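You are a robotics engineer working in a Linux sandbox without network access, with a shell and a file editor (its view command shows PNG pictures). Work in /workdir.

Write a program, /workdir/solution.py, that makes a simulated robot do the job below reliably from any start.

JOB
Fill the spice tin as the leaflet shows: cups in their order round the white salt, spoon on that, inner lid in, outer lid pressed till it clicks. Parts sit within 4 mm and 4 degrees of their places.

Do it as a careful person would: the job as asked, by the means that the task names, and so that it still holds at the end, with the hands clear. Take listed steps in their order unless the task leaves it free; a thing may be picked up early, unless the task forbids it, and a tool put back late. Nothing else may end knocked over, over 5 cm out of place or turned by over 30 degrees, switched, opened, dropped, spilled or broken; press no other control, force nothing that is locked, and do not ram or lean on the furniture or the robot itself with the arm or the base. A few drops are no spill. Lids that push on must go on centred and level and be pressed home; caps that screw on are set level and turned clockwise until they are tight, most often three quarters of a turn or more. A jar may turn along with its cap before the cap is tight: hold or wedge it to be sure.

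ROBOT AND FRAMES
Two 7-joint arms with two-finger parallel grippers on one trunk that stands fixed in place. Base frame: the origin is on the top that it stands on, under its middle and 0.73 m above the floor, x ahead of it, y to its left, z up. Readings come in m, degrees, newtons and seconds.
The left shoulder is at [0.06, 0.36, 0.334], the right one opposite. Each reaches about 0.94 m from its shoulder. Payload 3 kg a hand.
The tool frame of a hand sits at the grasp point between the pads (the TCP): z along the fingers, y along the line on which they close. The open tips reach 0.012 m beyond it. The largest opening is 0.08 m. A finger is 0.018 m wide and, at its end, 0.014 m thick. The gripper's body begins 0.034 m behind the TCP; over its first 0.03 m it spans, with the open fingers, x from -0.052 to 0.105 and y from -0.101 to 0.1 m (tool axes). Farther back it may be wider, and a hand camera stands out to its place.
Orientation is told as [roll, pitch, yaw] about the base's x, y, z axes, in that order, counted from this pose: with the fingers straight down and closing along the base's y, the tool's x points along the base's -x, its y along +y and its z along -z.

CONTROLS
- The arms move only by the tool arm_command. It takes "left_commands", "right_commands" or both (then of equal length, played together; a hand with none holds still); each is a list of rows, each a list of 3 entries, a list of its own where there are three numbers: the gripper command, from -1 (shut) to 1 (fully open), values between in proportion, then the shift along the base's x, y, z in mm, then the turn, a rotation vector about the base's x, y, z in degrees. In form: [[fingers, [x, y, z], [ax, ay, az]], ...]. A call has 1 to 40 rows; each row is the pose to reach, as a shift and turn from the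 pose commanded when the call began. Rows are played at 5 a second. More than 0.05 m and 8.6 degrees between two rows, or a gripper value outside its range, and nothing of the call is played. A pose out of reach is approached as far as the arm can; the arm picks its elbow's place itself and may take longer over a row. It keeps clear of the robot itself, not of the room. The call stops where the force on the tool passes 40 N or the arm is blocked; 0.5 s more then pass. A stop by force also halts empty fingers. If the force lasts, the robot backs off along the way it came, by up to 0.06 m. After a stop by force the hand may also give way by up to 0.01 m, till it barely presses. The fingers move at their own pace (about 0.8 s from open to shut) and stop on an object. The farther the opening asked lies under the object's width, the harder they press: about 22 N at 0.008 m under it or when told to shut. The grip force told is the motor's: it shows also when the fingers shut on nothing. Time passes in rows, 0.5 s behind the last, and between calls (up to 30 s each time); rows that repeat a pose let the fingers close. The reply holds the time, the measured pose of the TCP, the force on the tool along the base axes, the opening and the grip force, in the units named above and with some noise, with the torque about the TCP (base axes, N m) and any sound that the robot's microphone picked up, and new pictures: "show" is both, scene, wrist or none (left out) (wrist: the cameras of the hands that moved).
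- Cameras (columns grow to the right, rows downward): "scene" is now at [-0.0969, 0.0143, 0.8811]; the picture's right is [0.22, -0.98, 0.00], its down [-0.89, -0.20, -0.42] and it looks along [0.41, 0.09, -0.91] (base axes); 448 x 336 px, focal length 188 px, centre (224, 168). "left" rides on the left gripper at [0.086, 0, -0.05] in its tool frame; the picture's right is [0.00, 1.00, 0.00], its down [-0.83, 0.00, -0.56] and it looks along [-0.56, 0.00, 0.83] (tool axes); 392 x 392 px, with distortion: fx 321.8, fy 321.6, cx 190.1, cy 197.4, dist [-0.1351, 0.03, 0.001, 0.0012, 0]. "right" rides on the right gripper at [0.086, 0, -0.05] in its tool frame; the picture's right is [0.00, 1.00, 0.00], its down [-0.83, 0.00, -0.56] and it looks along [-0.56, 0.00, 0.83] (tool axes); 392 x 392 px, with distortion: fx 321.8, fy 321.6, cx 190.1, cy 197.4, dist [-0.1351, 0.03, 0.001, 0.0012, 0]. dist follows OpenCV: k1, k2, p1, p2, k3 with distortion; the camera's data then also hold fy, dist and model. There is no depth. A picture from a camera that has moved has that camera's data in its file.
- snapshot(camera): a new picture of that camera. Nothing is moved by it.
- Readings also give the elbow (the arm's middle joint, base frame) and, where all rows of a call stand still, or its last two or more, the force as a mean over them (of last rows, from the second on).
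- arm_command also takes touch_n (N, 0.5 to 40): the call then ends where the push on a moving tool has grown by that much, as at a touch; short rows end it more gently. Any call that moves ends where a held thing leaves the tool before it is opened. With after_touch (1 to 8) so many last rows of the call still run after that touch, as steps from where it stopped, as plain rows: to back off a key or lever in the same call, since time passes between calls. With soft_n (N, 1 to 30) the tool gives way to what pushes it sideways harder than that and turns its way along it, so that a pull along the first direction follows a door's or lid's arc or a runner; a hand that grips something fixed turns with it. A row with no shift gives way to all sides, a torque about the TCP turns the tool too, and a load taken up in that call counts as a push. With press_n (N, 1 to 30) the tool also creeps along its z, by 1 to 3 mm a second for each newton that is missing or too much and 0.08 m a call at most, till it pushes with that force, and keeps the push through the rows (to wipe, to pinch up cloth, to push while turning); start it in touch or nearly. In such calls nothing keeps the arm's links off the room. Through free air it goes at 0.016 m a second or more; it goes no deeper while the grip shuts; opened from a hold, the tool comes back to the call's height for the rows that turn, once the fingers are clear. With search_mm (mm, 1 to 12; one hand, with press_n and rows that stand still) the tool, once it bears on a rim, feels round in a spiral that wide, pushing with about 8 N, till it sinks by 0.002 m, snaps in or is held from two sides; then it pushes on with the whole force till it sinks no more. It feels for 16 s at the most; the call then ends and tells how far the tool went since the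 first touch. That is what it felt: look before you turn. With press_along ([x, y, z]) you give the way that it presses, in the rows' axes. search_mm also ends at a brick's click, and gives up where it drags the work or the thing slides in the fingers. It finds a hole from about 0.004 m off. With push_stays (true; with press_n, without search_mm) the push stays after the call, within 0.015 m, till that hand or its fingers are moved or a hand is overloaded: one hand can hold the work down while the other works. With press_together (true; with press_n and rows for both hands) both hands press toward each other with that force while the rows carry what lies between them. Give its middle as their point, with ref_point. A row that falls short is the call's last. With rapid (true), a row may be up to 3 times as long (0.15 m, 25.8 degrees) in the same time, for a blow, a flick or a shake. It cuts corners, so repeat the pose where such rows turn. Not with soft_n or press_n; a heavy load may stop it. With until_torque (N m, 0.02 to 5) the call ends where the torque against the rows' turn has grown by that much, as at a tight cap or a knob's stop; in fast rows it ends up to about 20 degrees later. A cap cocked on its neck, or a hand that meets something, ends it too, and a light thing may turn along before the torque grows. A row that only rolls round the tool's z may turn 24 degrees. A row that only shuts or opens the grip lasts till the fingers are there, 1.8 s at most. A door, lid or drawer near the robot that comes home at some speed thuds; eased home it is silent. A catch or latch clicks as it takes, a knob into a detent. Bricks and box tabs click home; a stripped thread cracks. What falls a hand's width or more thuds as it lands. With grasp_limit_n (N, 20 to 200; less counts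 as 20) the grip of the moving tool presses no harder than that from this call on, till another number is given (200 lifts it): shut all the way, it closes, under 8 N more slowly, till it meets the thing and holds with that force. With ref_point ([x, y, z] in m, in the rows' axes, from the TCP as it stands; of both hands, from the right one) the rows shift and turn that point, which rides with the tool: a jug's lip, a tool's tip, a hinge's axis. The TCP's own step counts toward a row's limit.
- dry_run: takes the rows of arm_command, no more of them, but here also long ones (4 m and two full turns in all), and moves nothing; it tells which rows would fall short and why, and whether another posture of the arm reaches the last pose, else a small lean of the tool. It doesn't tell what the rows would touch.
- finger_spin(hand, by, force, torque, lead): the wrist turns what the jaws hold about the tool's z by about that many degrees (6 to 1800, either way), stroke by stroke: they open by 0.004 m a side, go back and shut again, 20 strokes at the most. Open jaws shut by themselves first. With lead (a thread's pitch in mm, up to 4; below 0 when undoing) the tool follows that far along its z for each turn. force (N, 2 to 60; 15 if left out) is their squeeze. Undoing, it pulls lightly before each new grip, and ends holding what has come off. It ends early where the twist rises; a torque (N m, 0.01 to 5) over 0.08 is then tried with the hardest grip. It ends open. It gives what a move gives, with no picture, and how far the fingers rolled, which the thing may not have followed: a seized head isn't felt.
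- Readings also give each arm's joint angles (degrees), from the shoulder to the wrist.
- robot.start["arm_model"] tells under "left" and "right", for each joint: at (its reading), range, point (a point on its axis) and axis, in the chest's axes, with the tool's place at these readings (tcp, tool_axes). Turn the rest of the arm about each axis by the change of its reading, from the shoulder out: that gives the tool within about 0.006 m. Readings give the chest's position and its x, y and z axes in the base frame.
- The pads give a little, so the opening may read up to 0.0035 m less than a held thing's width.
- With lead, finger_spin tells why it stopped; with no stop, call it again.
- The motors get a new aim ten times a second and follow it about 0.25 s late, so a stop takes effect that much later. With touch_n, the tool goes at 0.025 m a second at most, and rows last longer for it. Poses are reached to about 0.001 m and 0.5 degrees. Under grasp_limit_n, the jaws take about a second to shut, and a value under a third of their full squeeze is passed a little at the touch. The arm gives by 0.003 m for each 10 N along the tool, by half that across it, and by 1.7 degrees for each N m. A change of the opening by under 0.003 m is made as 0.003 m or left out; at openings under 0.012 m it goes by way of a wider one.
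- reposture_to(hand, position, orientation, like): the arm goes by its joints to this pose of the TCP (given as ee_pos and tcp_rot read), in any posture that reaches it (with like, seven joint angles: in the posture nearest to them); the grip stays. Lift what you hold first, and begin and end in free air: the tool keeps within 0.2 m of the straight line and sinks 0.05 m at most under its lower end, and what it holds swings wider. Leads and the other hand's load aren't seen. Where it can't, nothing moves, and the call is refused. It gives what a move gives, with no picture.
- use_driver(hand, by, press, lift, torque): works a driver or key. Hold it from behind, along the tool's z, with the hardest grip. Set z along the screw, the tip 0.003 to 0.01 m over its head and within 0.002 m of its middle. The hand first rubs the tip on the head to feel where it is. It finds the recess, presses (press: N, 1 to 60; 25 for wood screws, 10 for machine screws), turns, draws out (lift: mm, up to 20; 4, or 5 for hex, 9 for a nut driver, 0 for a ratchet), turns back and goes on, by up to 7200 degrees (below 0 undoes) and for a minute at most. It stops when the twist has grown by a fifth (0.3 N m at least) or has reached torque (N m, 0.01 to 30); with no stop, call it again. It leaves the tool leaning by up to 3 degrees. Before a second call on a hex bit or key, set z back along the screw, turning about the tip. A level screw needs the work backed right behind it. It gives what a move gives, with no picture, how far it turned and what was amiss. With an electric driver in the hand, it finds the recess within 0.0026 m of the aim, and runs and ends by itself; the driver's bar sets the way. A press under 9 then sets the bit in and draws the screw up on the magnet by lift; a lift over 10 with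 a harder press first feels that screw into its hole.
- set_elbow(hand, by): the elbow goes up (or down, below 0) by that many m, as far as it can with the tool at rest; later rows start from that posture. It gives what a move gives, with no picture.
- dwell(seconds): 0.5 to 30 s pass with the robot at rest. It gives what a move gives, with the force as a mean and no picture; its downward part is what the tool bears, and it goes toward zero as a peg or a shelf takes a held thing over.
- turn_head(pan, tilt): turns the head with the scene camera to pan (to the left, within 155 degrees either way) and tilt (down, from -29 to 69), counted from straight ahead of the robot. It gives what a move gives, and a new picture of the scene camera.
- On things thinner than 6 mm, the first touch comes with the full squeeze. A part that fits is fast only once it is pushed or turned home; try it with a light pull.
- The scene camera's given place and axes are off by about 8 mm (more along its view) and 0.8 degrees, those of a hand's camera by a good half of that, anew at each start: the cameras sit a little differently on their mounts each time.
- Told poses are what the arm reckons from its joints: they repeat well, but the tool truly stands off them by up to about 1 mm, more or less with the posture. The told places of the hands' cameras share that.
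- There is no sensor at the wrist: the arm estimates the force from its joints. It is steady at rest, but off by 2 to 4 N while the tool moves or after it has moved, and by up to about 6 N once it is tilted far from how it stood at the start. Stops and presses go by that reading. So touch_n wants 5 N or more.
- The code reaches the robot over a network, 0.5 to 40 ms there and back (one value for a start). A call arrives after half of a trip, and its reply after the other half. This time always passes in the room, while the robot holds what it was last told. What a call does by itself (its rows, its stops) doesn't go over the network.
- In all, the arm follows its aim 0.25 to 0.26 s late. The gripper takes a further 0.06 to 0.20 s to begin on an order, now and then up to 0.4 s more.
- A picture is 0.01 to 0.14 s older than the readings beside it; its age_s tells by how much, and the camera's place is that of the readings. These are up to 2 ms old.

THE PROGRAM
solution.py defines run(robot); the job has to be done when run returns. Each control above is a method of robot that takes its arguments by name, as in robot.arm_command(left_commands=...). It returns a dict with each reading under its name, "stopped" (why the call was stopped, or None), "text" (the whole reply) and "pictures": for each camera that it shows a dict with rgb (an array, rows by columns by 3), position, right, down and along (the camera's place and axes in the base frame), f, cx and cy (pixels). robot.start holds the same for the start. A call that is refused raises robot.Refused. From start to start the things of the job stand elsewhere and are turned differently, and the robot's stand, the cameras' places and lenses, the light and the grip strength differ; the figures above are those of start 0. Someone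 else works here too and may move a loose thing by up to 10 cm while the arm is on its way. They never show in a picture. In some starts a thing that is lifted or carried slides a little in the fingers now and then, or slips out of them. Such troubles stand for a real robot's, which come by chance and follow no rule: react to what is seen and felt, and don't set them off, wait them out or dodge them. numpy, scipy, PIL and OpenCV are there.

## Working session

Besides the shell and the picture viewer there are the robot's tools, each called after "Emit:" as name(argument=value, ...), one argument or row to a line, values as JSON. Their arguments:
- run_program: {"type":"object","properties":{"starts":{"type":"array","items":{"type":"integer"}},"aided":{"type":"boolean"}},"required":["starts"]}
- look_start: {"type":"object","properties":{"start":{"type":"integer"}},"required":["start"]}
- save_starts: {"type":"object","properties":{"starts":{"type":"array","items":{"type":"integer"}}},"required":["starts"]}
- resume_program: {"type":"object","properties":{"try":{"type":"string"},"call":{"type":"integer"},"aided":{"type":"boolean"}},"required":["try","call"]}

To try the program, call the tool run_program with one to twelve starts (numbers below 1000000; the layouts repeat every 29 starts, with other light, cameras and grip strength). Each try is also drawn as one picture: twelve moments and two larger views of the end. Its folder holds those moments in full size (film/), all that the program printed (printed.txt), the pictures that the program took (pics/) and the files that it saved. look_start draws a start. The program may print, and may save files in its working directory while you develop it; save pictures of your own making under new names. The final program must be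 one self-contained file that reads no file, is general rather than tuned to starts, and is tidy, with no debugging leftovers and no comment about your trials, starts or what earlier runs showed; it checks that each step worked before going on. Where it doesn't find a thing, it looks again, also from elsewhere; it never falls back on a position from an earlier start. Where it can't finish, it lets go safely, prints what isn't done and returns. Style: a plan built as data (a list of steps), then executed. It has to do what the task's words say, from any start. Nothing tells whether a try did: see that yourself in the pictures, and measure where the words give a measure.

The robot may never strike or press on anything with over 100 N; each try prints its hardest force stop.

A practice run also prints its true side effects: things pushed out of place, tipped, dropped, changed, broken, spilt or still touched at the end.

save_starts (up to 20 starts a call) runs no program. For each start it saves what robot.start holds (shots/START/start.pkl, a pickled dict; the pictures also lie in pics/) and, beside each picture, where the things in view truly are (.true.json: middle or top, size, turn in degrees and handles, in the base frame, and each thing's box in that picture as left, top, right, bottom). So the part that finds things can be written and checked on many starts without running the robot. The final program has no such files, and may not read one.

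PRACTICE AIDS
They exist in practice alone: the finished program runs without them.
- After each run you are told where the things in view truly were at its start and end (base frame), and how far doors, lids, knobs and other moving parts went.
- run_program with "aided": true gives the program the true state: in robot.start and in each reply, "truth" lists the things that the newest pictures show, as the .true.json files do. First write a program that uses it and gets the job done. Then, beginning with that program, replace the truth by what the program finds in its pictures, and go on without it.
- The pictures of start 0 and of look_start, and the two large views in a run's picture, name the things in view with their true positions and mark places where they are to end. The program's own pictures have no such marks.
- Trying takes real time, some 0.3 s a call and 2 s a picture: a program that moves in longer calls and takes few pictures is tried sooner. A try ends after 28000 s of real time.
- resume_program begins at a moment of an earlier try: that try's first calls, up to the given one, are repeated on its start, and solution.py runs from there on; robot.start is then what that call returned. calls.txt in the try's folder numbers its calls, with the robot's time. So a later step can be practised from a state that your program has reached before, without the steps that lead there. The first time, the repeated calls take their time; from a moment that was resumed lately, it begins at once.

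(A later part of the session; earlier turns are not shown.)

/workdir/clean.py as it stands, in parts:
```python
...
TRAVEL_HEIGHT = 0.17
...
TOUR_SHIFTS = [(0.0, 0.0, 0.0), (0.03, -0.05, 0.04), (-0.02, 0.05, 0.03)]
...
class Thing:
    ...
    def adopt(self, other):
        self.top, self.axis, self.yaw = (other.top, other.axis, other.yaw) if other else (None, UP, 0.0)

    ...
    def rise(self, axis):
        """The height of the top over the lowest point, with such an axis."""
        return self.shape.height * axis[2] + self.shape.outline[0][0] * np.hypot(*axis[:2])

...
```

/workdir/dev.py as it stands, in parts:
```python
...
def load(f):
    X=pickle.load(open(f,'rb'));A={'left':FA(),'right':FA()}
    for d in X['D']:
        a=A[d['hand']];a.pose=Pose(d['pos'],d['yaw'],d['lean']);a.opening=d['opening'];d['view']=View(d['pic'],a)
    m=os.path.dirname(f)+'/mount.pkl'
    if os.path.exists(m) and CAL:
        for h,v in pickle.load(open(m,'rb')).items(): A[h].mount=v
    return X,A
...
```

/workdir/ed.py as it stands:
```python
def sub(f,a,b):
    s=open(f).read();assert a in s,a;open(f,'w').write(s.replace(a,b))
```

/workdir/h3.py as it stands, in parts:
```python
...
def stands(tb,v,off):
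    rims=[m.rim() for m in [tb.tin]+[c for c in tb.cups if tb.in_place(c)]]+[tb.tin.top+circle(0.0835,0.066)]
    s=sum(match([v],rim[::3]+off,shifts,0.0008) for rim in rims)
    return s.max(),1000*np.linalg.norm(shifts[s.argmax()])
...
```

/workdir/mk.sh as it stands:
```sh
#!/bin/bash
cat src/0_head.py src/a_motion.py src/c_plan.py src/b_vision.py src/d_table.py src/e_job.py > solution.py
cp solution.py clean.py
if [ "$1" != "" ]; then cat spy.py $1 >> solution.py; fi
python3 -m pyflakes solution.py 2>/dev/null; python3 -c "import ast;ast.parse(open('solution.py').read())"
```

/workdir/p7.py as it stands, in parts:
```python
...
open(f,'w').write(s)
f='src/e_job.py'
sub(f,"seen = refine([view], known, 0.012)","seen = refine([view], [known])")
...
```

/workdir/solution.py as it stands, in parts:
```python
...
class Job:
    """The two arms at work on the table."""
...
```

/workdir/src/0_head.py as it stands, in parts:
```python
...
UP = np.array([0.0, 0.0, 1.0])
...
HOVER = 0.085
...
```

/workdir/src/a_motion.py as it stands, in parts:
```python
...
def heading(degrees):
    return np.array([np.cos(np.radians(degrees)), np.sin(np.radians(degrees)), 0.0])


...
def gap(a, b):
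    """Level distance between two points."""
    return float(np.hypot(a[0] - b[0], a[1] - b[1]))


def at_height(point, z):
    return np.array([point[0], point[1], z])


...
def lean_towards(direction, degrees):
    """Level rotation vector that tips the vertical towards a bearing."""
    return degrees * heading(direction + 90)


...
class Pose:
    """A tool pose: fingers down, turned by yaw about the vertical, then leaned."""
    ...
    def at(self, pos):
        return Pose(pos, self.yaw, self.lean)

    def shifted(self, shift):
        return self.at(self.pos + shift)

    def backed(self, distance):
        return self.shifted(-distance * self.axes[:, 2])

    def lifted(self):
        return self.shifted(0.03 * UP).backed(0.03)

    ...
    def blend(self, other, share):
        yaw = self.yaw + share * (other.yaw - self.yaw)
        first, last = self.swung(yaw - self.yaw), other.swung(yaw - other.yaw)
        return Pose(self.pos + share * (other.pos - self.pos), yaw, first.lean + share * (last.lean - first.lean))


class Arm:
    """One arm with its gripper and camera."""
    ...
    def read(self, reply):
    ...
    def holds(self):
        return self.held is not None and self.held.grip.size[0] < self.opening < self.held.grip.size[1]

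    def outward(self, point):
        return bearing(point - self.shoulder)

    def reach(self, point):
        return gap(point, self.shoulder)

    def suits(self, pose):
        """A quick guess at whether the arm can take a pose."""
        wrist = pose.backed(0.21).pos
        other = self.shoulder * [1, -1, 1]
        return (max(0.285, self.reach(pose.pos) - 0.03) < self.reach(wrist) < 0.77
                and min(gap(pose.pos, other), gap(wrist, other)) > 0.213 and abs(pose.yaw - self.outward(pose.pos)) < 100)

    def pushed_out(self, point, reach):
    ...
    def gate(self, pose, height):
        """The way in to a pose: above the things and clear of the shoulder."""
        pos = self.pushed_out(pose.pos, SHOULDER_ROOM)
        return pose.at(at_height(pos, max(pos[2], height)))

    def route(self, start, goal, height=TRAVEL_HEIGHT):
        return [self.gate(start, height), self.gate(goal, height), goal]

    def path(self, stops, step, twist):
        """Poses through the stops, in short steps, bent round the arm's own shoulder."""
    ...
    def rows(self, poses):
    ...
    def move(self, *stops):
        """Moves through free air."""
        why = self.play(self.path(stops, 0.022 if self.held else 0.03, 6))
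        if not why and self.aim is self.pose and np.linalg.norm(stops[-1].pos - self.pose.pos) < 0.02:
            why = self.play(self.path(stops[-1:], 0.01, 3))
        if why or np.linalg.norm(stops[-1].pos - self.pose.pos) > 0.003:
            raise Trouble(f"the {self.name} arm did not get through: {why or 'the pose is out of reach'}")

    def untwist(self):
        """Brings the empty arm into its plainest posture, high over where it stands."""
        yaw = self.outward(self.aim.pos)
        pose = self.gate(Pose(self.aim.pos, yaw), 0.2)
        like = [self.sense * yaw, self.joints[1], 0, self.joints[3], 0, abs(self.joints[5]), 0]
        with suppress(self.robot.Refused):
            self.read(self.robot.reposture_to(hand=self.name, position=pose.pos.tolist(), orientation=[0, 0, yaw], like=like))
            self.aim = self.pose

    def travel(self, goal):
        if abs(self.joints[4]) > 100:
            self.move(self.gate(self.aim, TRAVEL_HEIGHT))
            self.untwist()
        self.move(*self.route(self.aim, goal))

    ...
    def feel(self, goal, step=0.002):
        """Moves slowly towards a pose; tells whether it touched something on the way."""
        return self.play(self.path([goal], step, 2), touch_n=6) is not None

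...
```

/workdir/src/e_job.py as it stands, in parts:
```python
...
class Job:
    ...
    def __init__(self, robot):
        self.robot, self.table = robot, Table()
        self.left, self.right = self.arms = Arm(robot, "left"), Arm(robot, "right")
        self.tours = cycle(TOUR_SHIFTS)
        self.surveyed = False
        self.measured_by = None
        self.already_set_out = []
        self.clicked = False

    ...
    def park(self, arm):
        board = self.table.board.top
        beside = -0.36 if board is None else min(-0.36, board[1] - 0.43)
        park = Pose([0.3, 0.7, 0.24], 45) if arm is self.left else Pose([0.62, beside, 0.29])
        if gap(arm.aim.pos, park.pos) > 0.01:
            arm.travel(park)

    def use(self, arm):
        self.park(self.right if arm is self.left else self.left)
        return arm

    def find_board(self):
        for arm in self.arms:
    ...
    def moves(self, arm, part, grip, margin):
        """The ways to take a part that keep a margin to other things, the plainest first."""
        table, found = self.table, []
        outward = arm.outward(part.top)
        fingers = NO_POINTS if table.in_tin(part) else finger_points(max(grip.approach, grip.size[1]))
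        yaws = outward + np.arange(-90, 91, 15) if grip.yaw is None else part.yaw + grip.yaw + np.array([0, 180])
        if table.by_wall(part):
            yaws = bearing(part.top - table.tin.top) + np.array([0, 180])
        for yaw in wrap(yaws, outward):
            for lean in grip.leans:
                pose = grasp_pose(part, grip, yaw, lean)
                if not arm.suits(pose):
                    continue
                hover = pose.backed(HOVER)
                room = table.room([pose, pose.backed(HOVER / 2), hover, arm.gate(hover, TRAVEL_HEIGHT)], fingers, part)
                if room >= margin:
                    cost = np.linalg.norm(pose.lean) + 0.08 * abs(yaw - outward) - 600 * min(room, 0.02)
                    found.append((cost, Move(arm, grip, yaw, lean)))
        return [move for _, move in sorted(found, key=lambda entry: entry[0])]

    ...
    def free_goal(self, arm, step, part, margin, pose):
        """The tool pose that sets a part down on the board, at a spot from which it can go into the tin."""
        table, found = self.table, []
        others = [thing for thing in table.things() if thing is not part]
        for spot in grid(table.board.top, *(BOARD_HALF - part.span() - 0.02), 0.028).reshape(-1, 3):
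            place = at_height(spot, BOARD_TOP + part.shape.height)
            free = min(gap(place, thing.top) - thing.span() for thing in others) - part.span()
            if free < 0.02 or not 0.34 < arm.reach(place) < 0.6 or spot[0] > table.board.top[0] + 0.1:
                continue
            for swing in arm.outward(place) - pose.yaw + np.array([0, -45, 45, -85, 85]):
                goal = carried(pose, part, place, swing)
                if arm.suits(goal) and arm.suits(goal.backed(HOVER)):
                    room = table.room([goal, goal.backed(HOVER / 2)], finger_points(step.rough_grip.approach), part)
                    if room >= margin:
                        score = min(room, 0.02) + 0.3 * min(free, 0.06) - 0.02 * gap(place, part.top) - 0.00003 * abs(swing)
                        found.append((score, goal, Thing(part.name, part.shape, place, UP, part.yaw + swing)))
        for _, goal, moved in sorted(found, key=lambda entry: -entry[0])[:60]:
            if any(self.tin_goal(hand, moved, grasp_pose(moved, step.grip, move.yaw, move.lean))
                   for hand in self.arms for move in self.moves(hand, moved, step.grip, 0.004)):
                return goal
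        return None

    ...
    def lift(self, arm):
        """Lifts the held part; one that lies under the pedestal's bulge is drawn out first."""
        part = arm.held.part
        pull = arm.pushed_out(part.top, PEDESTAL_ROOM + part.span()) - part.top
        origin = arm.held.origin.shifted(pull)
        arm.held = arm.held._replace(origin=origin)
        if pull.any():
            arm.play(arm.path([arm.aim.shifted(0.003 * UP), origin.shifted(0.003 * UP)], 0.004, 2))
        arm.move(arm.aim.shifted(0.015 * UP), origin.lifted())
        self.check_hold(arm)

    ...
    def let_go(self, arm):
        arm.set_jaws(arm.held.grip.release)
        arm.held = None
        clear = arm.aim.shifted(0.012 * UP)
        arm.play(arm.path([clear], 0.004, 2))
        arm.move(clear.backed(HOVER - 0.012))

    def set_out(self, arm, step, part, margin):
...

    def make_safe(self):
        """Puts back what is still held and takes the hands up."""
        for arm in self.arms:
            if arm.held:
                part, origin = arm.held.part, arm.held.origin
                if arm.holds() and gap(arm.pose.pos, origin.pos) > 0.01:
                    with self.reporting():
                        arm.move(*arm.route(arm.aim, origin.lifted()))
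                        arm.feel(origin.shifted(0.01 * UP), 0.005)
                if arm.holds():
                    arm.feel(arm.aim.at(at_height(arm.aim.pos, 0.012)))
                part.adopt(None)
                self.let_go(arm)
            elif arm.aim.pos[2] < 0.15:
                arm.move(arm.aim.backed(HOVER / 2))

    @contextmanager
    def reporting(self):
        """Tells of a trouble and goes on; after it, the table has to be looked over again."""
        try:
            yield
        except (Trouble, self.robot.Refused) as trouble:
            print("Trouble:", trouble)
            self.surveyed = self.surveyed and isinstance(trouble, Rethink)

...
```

```bash
cd /workdir; cp -r src src_v5; cat > exp5.py <<'EOF'
import pickle
def run(robot):
    if 'arm_model' not in robot.start: robot.start.update({k:v for k,v in pickle.load(open('/workdir/shots/0/start.pkl','rb')).items() if k in('arm_model',)})
    a=Arm(robot,'left'); a.width=0
    def dry(stops,step=0.15,tw=45): return robot.dry_run(**a.rows(a.path(stops,step,tw)[:40]))['text'][-150:]
    print(a.pose.pos,a.joints)
    p=a.aim
    print('plain',dry([p.shifted(0.015*UP),p.lifted(),p.backed(HOVER)]))
    print('plain fine',dry([p.shifted(0.015*UP),p.lifted(),p.backed(HOVER)],0.02,5))
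    o=a.outward(p.pos)
    for l in (5,10,20):
        for side in (0,180,90,-90):
            q=Pose(p.pos+0.015*UP,p.yaw,p.lean+lean_towards(o+side,l))
            print(l,side,dry([q,q.backed(HOVER),a.gate(q.backed(HOVER),0.17)]))
    for s in (0.003,0.006,0.012,0.02):
        q=p.shifted(0.015*UP+s*heading(o))
        print('out',s,dry([q,q.shifted(4*s*heading(o)+0.06*UP)]))
EOF
cat src/0_head.py src/a_motion.py exp5.py > solution.py; grep -n "" runs/051_start97/calls.txt | sed -n 200,210p | cut -c1-150
```

```text
200:200 352.5 s arm_command
201:201 352.5 s snapshot
202:202 354.9 s arm_command
203:203 354.9 s snapshot
204:204 359.6 s arm_command
205:205 361.3 s arm_command
206:206 362.0 s arm_command
207:207 362.7 s arm_command
208:208 363.7 s arm_command
209:209 365.2 s arm_command
210:210 365.9 s arm_command
```

Emit:
resume_program(
  try="051_start97",
  call=206,
)

```text
start 97: the program ran to its end; ended at 362 s after 18 calls; force stops 0; side effects: db cumin is still touched; picture: runs/052_start97/film.png
truly, at the start (base frame, m): spice tin middle [0.31, -0.107, 0.047], turned 174.0 degrees; salt cup middle [0.431, 0.2, 0.031], turned -90.0 degrees; turmeric cup middle [0.254, 0.118, 0.031], turned 127.0 degrees; nigella cup middle [0.427, 0.111, 0.031], turned 107.0 degrees; chilli cup middle [0.473, 0.023, 0.031], turned -86.0 degrees; fennel cup middle [0.528, 0.191, 0.031], turned -171.0 degrees; rock salt cup middle [0.446, 0.288, 0.026], turned 170.0 degrees; cumin cup middle [0.148, 0.106, 0.027], turned 42.0 degrees; inner lid middle [0.443, -0.312, 0.023], turned -90.0 degrees; glass-topped lid middle [0.251, -0.434, 0.031], turned 90.0 degrees; spice tin leaflet middle [0.652, -0.096, 0.133], turned -90.0 degrees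; teal styling board middle [0.351, -0.12, 0.006], turned -90.0 degrees; red towel middle [0.271, 0.378, 0.025], its own corners [[0.364, 0.306, 0.001], [0.257, 0.398, 0.001], [0.221, 0.312, 0.001], [0.352, 0.422, 0.001]], 21% lying open
truly, at the end (base frame, m): spice tin middle [0.31, -0.107, 0.047], turned 174.0 degrees; salt cup middle [0.311, -0.107, 0.035], turned -128.0 degrees; turmeric cup middle [0.367, -0.107, 0.035], turned 179.0 degrees; nigella cup middle [0.339, -0.156, 0.035], turned 81.0 degrees; chilli cup middle [0.283, -0.156, 0.035], turned 178.0 degrees; fennel cup middle [0.254, -0.106, 0.035], turned -151.0 degrees; rock salt cup middle [0.282, -0.058, 0.035], turned 150.0 degrees; inner lid middle [0.443, -0.312, 0.023], turned -90.0 degrees; glass-topped lid middle [0.251, -0.434, 0.031], turned 90.0 degrees; red towel middle [0.271, 0.378, 0.025], its own corners [[0.364, 0.306, 0.001], [0.257, 0.398, 0.001], [0.221, 0.312, 0.001], [0.352, 0.422, 0.001]], 21% lying open; teal styling board middle [0.351, -0.12, 0.006], turned -90.0 degrees
[0.1406 0.1062 0.0434] [28.8, 8.0, 30.3, 172.2, -41.0, 6.7, 88.5]
plain ll short: row 1, 2, 3 (row 1: the arm would meet the robot's body; short by 0.014 m and 0.0 degrees; another posture of the arm reaches the last pose)
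plain fine  row 1, 2, 3, 4, 5, 6 (row 1: the arm would meet the robot's body; short by 0.014 m and 0.0 degrees; another posture of the arm reaches the last pose)
5 0 every row is in reach
5 180 ll short: row 1, 2, 3 (row 1: the arm would meet the robot's body; short by 0.014 m and 5.0 degrees; another posture of the arm reaches the last pose)
5 90 ll short: row 1, 2, 3 (row 1: the arm would meet the robot's body; short by 0.015 m and 5.0 degrees; another posture of the arm reaches the last pose)
5 -90 ll short: row 1, 2, 3 (row 1: the arm would meet the robot's body; short by 0.013 m and 4.0 degrees; another posture of the arm reaches the last pose)
10 0 every row is in reach
10 180 short: row 2, 3 (row 2: joint 4 at its end (1 is at the shoulder); short by 0.079 m and 2.0 degrees; another posture of the arm reaches the last pose)
10 90 l short: row 1, 2, 3 (row 1: the arm would meet the robot's body; short by 0.015 m and 10.0 degrees; another posture of the arm reaches the last pose)
10 -90 every row is in reach
20 0 every row is in reach
20 180 rt: row 1, 2, 3 (row 1: joint 7 at its end (1 is at the shoulder); short by 0.01 m and 13.0 degrees; another posture of the arm reaches the last pose)
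20 90 l short: row 1, 2, 3 (row 1: the arm would meet the robot's body; short by 0.015 m and 19.0 degrees; another posture of the arm reaches the last pose)
20 -90 every row is in reach
out 0.003  fall short: row 1, 2 (row 1: the arm would meet the robot's body; short by 0.014 m and 0.0 degrees; another posture of the arm reaches the last pose)
out 0.006 uld fall short: row 1 (row 1: the arm would meet the robot's body; short by 0.005 m and 0.0 degrees; another posture of the arm reaches the last pose)
out 0.012 every row is in reach
out 0.02 every row is in reach
```

Emit:
resume_program(
  try="051_start95",
  call=63,
)

```text
start 95: the program ran to its end; ended at 108 s after 18 calls; force stops 0; side effects: none; picture: runs/053_start95/film.png
truly, at the start (base frame, m): spice tin middle [0.346, 0.08, 0.047], turned -90.0 degrees; salt cup middle [0.473, 0.492, 0.025], turned -165.0 degrees; turmeric cup middle [0.147, 0.255, 0.027], turned 64.0 degrees; nigella cup middle [0.51, 0.398, 0.031], turned -94.0 degrees; chilli cup middle [0.382, 0.234, 0.031], turned 117.0 degrees; fennel cup middle [0.187, 0.342, 0.031], turned 3.0 degrees; rock salt cup middle [0.203, 0.155, 0.031], turned 175.0 degrees; cumin cup middle [0.377, 0.327, 0.031], turned -161.0 degrees; inner lid middle [0.443, -0.112, 0.023], turned -90.0 degrees; glass-topped lid middle [0.216, -0.144, 0.031], turned -169.0 degrees; red towel middle [0.271, 0.578, 0.025], its own corners [[0.364, 0.506, 0.001], [0.257, 0.598, 0.001], [0.221, 0.512, 0.001], [0.352, 0.622, 0.001]], 21% lying open
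truly, at the end (base frame, m): spice tin middle [0.346, 0.08, 0.047], turned -90.0 degrees; salt cup middle [0.406, 0.41, 0.031], turned 10.0 degrees; turmeric cup middle [0.147, 0.255, 0.027], turned 64.0 degrees; nigella cup middle [0.51, 0.398, 0.031], turned -94.0 degrees; chilli cup middle [0.382, 0.234, 0.031], turned 117.0 degrees; fennel cup middle [0.187, 0.342, 0.031], turned 3.0 degrees; rock salt cup middle [0.203, 0.155, 0.031], turned 175.0 degrees; cumin cup middle [0.377, 0.327, 0.031], turned -161.0 degrees; inner lid middle [0.443, -0.112, 0.023], turned -90.0 degrees; glass-topped lid middle [0.216, -0.144, 0.031], turned -169.0 degrees; red towel middle [0.271, 0.578, 0.025], its own corners [[0.364, 0.506, 0.001], [0.257, 0.598, 0.001], [0.221, 0.512, 0.001], [0.352, 0.622, 0.001]], 21% lying open; teal styling board middle [0.351, 0.08, 0.006], turned -90.0 degrees; spice tin leaflet middle [0.646, 0.097, 0.133], turned -90.0 degrees
 at the shoulder); short by 0.009 m and 1.0 degrees; another posture of the arm reaches the last pose)
5 0  row 1, 2, 3 (row 1: joint 5, 6 at its end (1 is at the shoulder); short by 0.015 m and 5.0 degrees; another posture of the arm reaches the last pose)
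5 180 rt: row 2, 3 (row 2: joint 5, 6 at its end (1 is at the shoulder); short by 0.058 m and 0.0 degrees; another posture of the arm reaches the last pose)
5 90  row 1, 2, 3 (row 1: joint 5, 6 at its end (1 is at the shoulder); short by 0.013 m and 4.0 degrees; another posture of the arm reaches the last pose)
5 -90 rt: row 2, 3 (row 2: joint 5, 6 at its end (1 is at the shoulder); short by 0.087 m and 0.0 degrees; another posture of the arm reaches the last pose)
10 0 row 1, 2, 3 (row 1: joint 5, 6 at its end (1 is at the shoulder); short by 0.015 m and 10.0 degrees; another posture of the arm reaches the last pose)
10 180 rt: row 2, 3 (row 2: joint 5, 6 at its end (1 is at the shoulder); short by 0.023 m and 0.0 degrees; another posture of the arm reaches the last pose)
10 90  row 1, 2, 3 (row 1: joint 5, 6 at its end (1 is at the shoulder); short by 0.014 m and 9.0 degrees; another posture of the arm reaches the last pose)
10 -90 rt: row 2, 3 (row 2: joint 5, 6 at its end (1 is at the shoulder); short by 0.082 m and 0.0 degrees; another posture of the arm reaches the last pose)
20 0 row 1, 2, 3 (row 1: joint 5, 6 at its end (1 is at the shoulder); short by 0.016 m and 19.0 degrees; another posture of the arm reaches the last pose)
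20 180 every row is in reach
20 90 row 1, 2, 3 (row 1: joint 5, 6 at its end (1 is at the shoulder); short by 0.015 m and 18.0 degrees; another posture of the arm reaches the last pose)
20 -90 rt: row 2, 3 (row 2: joint 5, 6 at its end (1 is at the shoulder); short by 0.076 m and 0.0 degrees; another posture of the arm reaches the last pose)
out 0.003 ort: row 1, 2 (row 1: joint 5, 6 at its end (1 is at the shoulder); short by 0.01 m and 1.0 degrees; another posture of the arm reaches the last pose)
out 0.006 rt: row 1, 2 (row 1: joint 5, 6 at its end (1 is at the shoulder); short by 0.013 m and 0.0 degrees; another posture of the arm reaches the last pose)
out 0.012 rt: row 1, 2 (row 1: joint 5, 6 at its end (1 is at the shoulder); short by 0.017 m and 0.0 degrees; another posture of the arm reaches the last pose)
out 0.02 rt: row 1, 2 (row 1: joint 5, 6 at its end (1 is at the shoulder); short by 0.021 m and 0.0 degrees; another posture of the arm reaches the last pose)
```

```bash
cd /workdir; cat > /tmp/p.py <<'EOF'
from ed import sub
sub('src/a_motion.py','''    def suits(self, pose):
        """A quick guess at whether the arm can take a pose."""
        wrist = pose.backed(0.21).pos
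        other = self.shoulder * [1, -1, 1]
        return (max(0.285, self.reach(pose.pos) - 0.03) < self.reach(wrist) < 0.77
                and min(gap(pose.pos, other), gap(wrist, other)) > 0.213 and abs(pose.yaw - self.outward(pose.pos)) < 100)
''','''    def suits(self, pose):
        """A quick guess at whether the arm can take a pose."""
        other = self.shoulder * [1, -1, 1]
        return (max(0.285, self.reach(pose.pos) - 0.03) < self.reach(pose.wrist()) < 0.77
                and min(gap(pose.pos, other), gap(pose.wrist(), other)) > 0.213
                and abs(pose.yaw - self.outward(pose.pos)) < 100)
''')
sub('src/a_motion.py','''    def lifted(self):
''','''    def wrist(self):
        return self.pos - 0.21 * self.axes[:, 2]

    def lifted(self):
''')
sub('src/a_motion.py','''    def untwist(self):
''','''    def rise(self, *stops):
        """Moves up through the stops, leaned further out or in if a joint would else come to its end."""
        leans = [lean_towards(self.outward(self.aim.pos), angle) for angle in (0, 6, -6, 12, -12, 20, -20, 30, -30)]
        ways = ([Pose(stop.pos, stop.yaw, stop.lean + lean) for stop in stops] for lean in leans)
        self.move(*next(filter(self.can_follow, ways), stops))

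    def untwist(self):
''')
sub('src/a_motion.py','''        """Brings the empty arm into its plainest posture, high over where it stands."""
        yaw = self.outward(self.aim.pos)
''','''        """Brings the empty arm into its plainest posture, high over where it stands."""
        if self.aim.pos[2] < TRAVEL_HEIGHT:
            self.rise(self.aim.shifted(0.012 * UP), self.gate(self.aim, TRAVEL_HEIGHT + 0.012))
        yaw = self.outward(self.aim.pos)
''')
sub('src/a_motion.py','''            self.move(self.gate(self.aim, TRAVEL_HEIGHT))
            self.untwist()
''','''            self.untwist()
''')
sub('src/e_job.py','''        self.tours = cycle(TOUR_SHIFTS)
''','''        self.busy = self.left
        self.tours = cycle(TOUR_SHIFTS)
''')
sub('src/e_job.py','''        self.park(self.right if arm is self.left else self.left)
        return arm
''','''        self.park(self.right if arm is self.left else self.left)
        self.busy = arm
        return arm
''')
sub('src/e_job.py','''                    cost = np.linalg.norm(pose.lean) + 0.08 * abs(yaw - outward) - 600 * min(room, 0.02)
''','''                    ease = 600 * min(room, 0.02) + 800 * min(arm.reach(pose.wrist()), 0.305)
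                    cost = np.linalg.norm(pose.lean) + 0.08 * abs(yaw - outward) - ease
''')
sub('src/e_job.py','''                if arm.suits(goal) and arm.suits(goal.backed(HOVER)):
''','''                if all(map(arm.suits, (goal, goal.backed(HOVER), arm.gate(pose.blend(goal, 0.5), 0)))):
''')
sub('src/e_job.py','''        arm.move(arm.aim.shifted(0.015 * UP), origin.lifted())
''','''        arm.rise(arm.aim.shifted(0.015 * UP), origin.lifted())
''')
sub('src/e_job.py','''        arm.move(clear.backed(HOVER - 0.012))
''','''        arm.rise(clear, clear.backed(HOVER - 0.012))
''')
s=open('src/e_job.py').read()
a=s.index('    def make_safe(self):');b=s.index('    @contextmanager')
s=s[:a]+'''    def make_safe(self):
        """Puts back what is still held, and takes the hand up."""
        arm = self.busy
        if arm.held:
            part, origin = arm.held.part, arm.held.origin
            if arm.holds() and gap(arm.pose.pos, origin.pos) > 0.01:
                with self.reporting():
                    arm.move(*arm.route(arm.aim, origin.lifted()))
                    arm.feel(origin.shifted(0.01 * UP), 0.005)
            if arm.holds():
                arm.feel(arm.aim.at(at_height(arm.aim.pos, 0.012)))
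            part.adopt(None)
            self.let_go(arm)
        elif arm.aim.pos[2] < 0.15:
            arm.rise(arm.aim.backed(0.012), arm.aim.backed(HOVER / 2))
        arm.untwist()

'''+s[b:]
open('src/e_job.py','w').write(s)
EOF
python3 /tmp/p.py 2>&1 || (cp /tmp/p.py ./p_tmp.py; python3 p_tmp.py); cat ed.py; diff -r src src_v5 | head -120
```

```text
def sub(f,a,b):
    s=open(f).read();assert a in s,a;open(f,'w').write(s.replace(a,b))
diff -r src/a_motion.py src_v5/a_motion.py
75,77d74
<     def wrist(self):
<         return self.pos - 0.21 * self.axes[:, 2]
< 
123a121
>         wrist = pose.backed(0.21).pos
125,127c123,124
<         return (max(0.285, self.reach(pose.pos) - 0.03) < self.reach(pose.wrist()) < 0.77
<                 and min(gap(pose.pos, other), gap(pose.wrist(), other)) > 0.213
<                 and abs(pose.yaw - self.outward(pose.pos)) < 100)
---
>         return (max(0.285, self.reach(pose.pos) - 0.03) < self.reach(wrist) < 0.77
>                 and min(gap(pose.pos, other), gap(wrist, other)) > 0.213 and abs(pose.yaw - self.outward(pose.pos)) < 100)
193,198d189
<     def rise(self, *stops):
<         """Moves up through the stops, leaned further out or in if a joint would else come to its end."""
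<         leans = [lean_towards(self.outward(self.aim.pos), angle) for angle in (0, 6, -6, 12, -12, 20, -20, 30, -30)]
<         ways = ([Pose(stop.pos, stop.yaw, stop.lean + lean) for stop in stops] for lean in leans)
<         self.move(*next(filter(self.can_follow, ways), stops))
< 
201,202d191
<         if self.aim.pos[2] < TRAVEL_HEIGHT:
<             self.rise(self.aim.shifted(0.012 * UP), self.gate(self.aim, TRAVEL_HEIGHT + 0.012))
211a201
>             self.move(self.gate(self.aim, TRAVEL_HEIGHT))
diff -r src/e_job.py src_v5/e_job.py
15d14
<         self.busy = self.left
36d34
<         self.busy = arm
135,136c133
<                     ease = 600 * min(room, 0.02) + 800 * min(arm.reach(pose.wrist()), 0.305)
<                     cost = np.linalg.norm(pose.lean) + 0.08 * abs(yaw - outward) - ease
---
>                     cost = np.linalg.norm(pose.lean) + 0.08 * abs(yaw - outward) - 600 * min(room, 0.02)
182c179
<                 if all(map(arm.suits, (goal, goal.backed(HOVER), arm.gate(pose.blend(goal, 0.5), 0)))):
---
>                 if arm.suits(goal) and arm.suits(goal.backed(HOVER)):
225c222
<         arm.rise(arm.aim.shifted(0.015 * UP), origin.lifted())
---
>         arm.move(arm.aim.shifted(0.015 * UP), origin.lifted())
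271c268
<         arm.rise(clear, clear.backed(HOVER - 0.012))
---
>         arm.move(clear.backed(HOVER - 0.012))
368,382c365,378
<         """Puts back what is still held, and takes the hand up."""
<         arm = self.busy
<         if arm.held:
<             part, origin = arm.held.part, arm.held.origin
<             if arm.holds() and gap(arm.pose.pos, origin.pos) > 0.01:
<                 with self.reporting():
<                     arm.move(*arm.route(arm.aim, origin.lifted()))
<                     arm.feel(origin.shifted(0.01 * UP), 0.005)
<             if arm.holds():
<                 arm.feel(arm.aim.at(at_height(arm.aim.pos, 0.012)))
<             part.adopt(None)
<             self.let_go(arm)
<         elif arm.aim.pos[2] < 0.15:
<             arm.rise(arm.aim.backed(0.012), arm.aim.backed(HOVER / 2))
<         arm.untwist()
---
>         """Puts back what is still held and takes the hands up."""
>         for arm in self.arms:
>             if arm.held:
>                 part, origin = arm.held.part, arm.held.origin
>                 if arm.holds() and gap(arm.pose.pos, origin.pos) > 0.01:
>                     with self.reporting():
>                         arm.move(*arm.route(arm.aim, origin.lifted()))
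>                         arm.feel(origin.shifted(0.01 * UP), 0.005)
>                 if arm.holds():
>                     arm.feel(arm.aim.at(at_height(arm.aim.pos, 0.012)))
>                 part.adopt(None)
>                 self.let_go(arm)
>             elif arm.aim.pos[2] < 0.15:
>                 arm.move(arm.aim.backed(HOVER / 2))
```

```bash
cd /workdir; rm -f p_tmp.py; ./mk.sh dbg.py; cat >> solution.py <<'EOF'

def run0(robot):
    job=Job(robot)
    job.make_safe()
    print(job.left.pose.pos,job.left.joints)
EOF
```

```text
(no output)
```

Emit:
resume_program(
  try="051_start95",
  call=63,
)

```text
start 95: the program ran to its end; ended at 115 s after 9 calls; force stops 0; side effects: none; picture: runs/054_start95/film.png
truly, at the start (base frame, m): spice tin middle [0.346, 0.08, 0.047], turned -90.0 degrees; salt cup middle [0.473, 0.492, 0.025], turned -165.0 degrees; turmeric cup middle [0.147, 0.255, 0.027], turned 64.0 degrees; nigella cup middle [0.51, 0.398, 0.031], turned -94.0 degrees; chilli cup middle [0.382, 0.234, 0.031], turned 117.0 degrees; fennel cup middle [0.187, 0.342, 0.031], turned 3.0 degrees; rock salt cup middle [0.203, 0.155, 0.031], turned 175.0 degrees; cumin cup middle [0.377, 0.327, 0.031], turned -161.0 degrees; inner lid middle [0.443, -0.112, 0.023], turned -90.0 degrees; glass-topped lid middle [0.216, -0.144, 0.031], turned -169.0 degrees; red towel middle [0.271, 0.578, 0.025], its own corners [[0.364, 0.506, 0.001], [0.257, 0.598, 0.001], [0.221, 0.512, 0.001], [0.352, 0.622, 0.001]], 21% lying open
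truly, at the end (base frame, m): spice tin middle [0.346, 0.08, 0.047], turned -90.0 degrees; salt cup middle [0.406, 0.41, 0.031], turned 10.0 degrees; turmeric cup middle [0.147, 0.255, 0.027], turned 64.0 degrees; nigella cup middle [0.51, 0.398, 0.031], turned -94.0 degrees; chilli cup middle [0.382, 0.234, 0.031], turned 117.0 degrees; fennel cup middle [0.187, 0.342, 0.031], turned 3.0 degrees; rock salt cup middle [0.203, 0.155, 0.031], turned 175.0 degrees; cumin cup middle [0.377, 0.327, 0.031], turned -161.0 degrees; inner lid middle [0.443, -0.112, 0.023], turned -90.0 degrees; glass-topped lid middle [0.216, -0.144, 0.031], turned -169.0 degrees; red towel middle [0.271, 0.578, 0.025], its own corners [[0.364, 0.506, 0.001], [0.257, 0.598, 0.001], [0.221, 0.512, 0.001], [0.352, 0.622, 0.001]], 21% lying open; teal styling board middle [0.351, 0.08, 0.006], turned -90.0 degrees; spice tin leaflet middle [0.646, 0.097, 0.133], turned -90.0 degrees
[0.3942 0.4482 0.2004] [-16.5, -22.6, 2.0, 164.3, 0.8, 38.3, -0.4]
```

Emit:
resume_program(
  try="051_start97",
  call=211,
)

```text
start 97: the program ran to its end; ended at 372 s after 6 calls; force stops 0; side effects: none; picture: runs/055_start97/film.png
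truly, at the start (base frame, m): spice tin middle [0.31, -0.107, 0.047], turned 174.0 degrees; salt cup middle [0.431, 0.2, 0.031], turned -90.0 degrees; turmeric cup middle [0.254, 0.118, 0.031], turned 127.0 degrees; nigella cup middle [0.427, 0.111, 0.031], turned 107.0 degrees; chilli cup middle [0.473, 0.023, 0.031], turned -86.0 degrees; fennel cup middle [0.528, 0.191, 0.031], turned -171.0 degrees; rock salt cup middle [0.446, 0.288, 0.026], turned 170.0 degrees; cumin cup middle [0.148, 0.106, 0.027], turned 42.0 degrees; inner lid middle [0.443, -0.312, 0.023], turned -90.0 degrees; glass-topped lid middle [0.251, -0.434, 0.031], turned 90.0 degrees; spice tin leaflet middle [0.652, -0.096, 0.133], turned -90.0 degrees; teal styling board middle [0.351, -0.12, 0.006], turned -90.0 degrees; red towel middle [0.271, 0.378, 0.025], its own corners [[0.364, 0.306, 0.001], [0.257, 0.398, 0.001], [0.221, 0.312, 0.001], [0.352, 0.422, 0.001]], 21% lying open
truly, at the end (base frame, m): spice tin middle [0.31, -0.107, 0.047], turned 174.0 degrees; salt cup middle [0.311, -0.107, 0.035], turned -128.0 degrees; turmeric cup middle [0.367, -0.107, 0.035], turned 179.0 degrees; nigella cup middle [0.339, -0.156, 0.035], turned 81.0 degrees; chilli cup middle [0.283, -0.156, 0.035], turned 178.0 degrees; fennel cup middle [0.254, -0.106, 0.035], turned -151.0 degrees; rock salt cup middle [0.282, -0.058, 0.035], turned 150.0 degrees; cumin cup middle [0.148, 0.106, 0.027], turned 42.0 degrees; spice spoon middle [0.251, 0.205, 0.025], turned -90.0 degrees; inner lid middle [0.443, -0.312, 0.023], turned -90.0 degrees; glass-topped lid middle [0.251, -0.434, 0.031], turned 90.0 degrees; spoon rest middle [0.251, 0.205, 0.016], turned -90.0 degrees; teal styling board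 middle [0.351, -0.12, 0.006], turned -90.0 degrees; red towel middle [0.271, 0.378, 0.025], its own corners [[0.364, 0.306, 0.001], [0.257, 0.398, 0.001], [0.221, 0.312, 0.001], [0.352, 0.422, 0.001]], 21% lying open
[0.1601 0.0461 0.1995] [80.8, -26.1, -9.9, 166.9, -7.2, 39.0, 5.2]
```

```bash
cd /workdir; ./mk.sh dbg.py; cat > chk.py <<'EOF'
"""usage: chk.py NNN : checks true end states if they are stored in the run folders"""
import sys,glob,os
for d in sorted(glob.glob(f'runs/{sys.argv[1]}_*')): print(d,os.listdir(d))
EOF
python3 chk.py 051 | head -3
```

```text
runs/051_start82 ['spy.txt', 'log.txt', 'film', 'calls.txt', 'solution.py', 'printed.txt', 'pics', 'data2.pkl', 'film.png']
runs/051_start90 ['spy.txt', 'log.txt', 'film', 'calls.txt', 'solution.py', 'printed.txt', 'pics', 'data2.pkl', 'film.png']
runs/051_start91 ['spy.txt', 'log.txt', 'film', 'calls.txt', 'solution.py', 'printed.txt', 'pics', 'data2.pkl', 'film.png']
```

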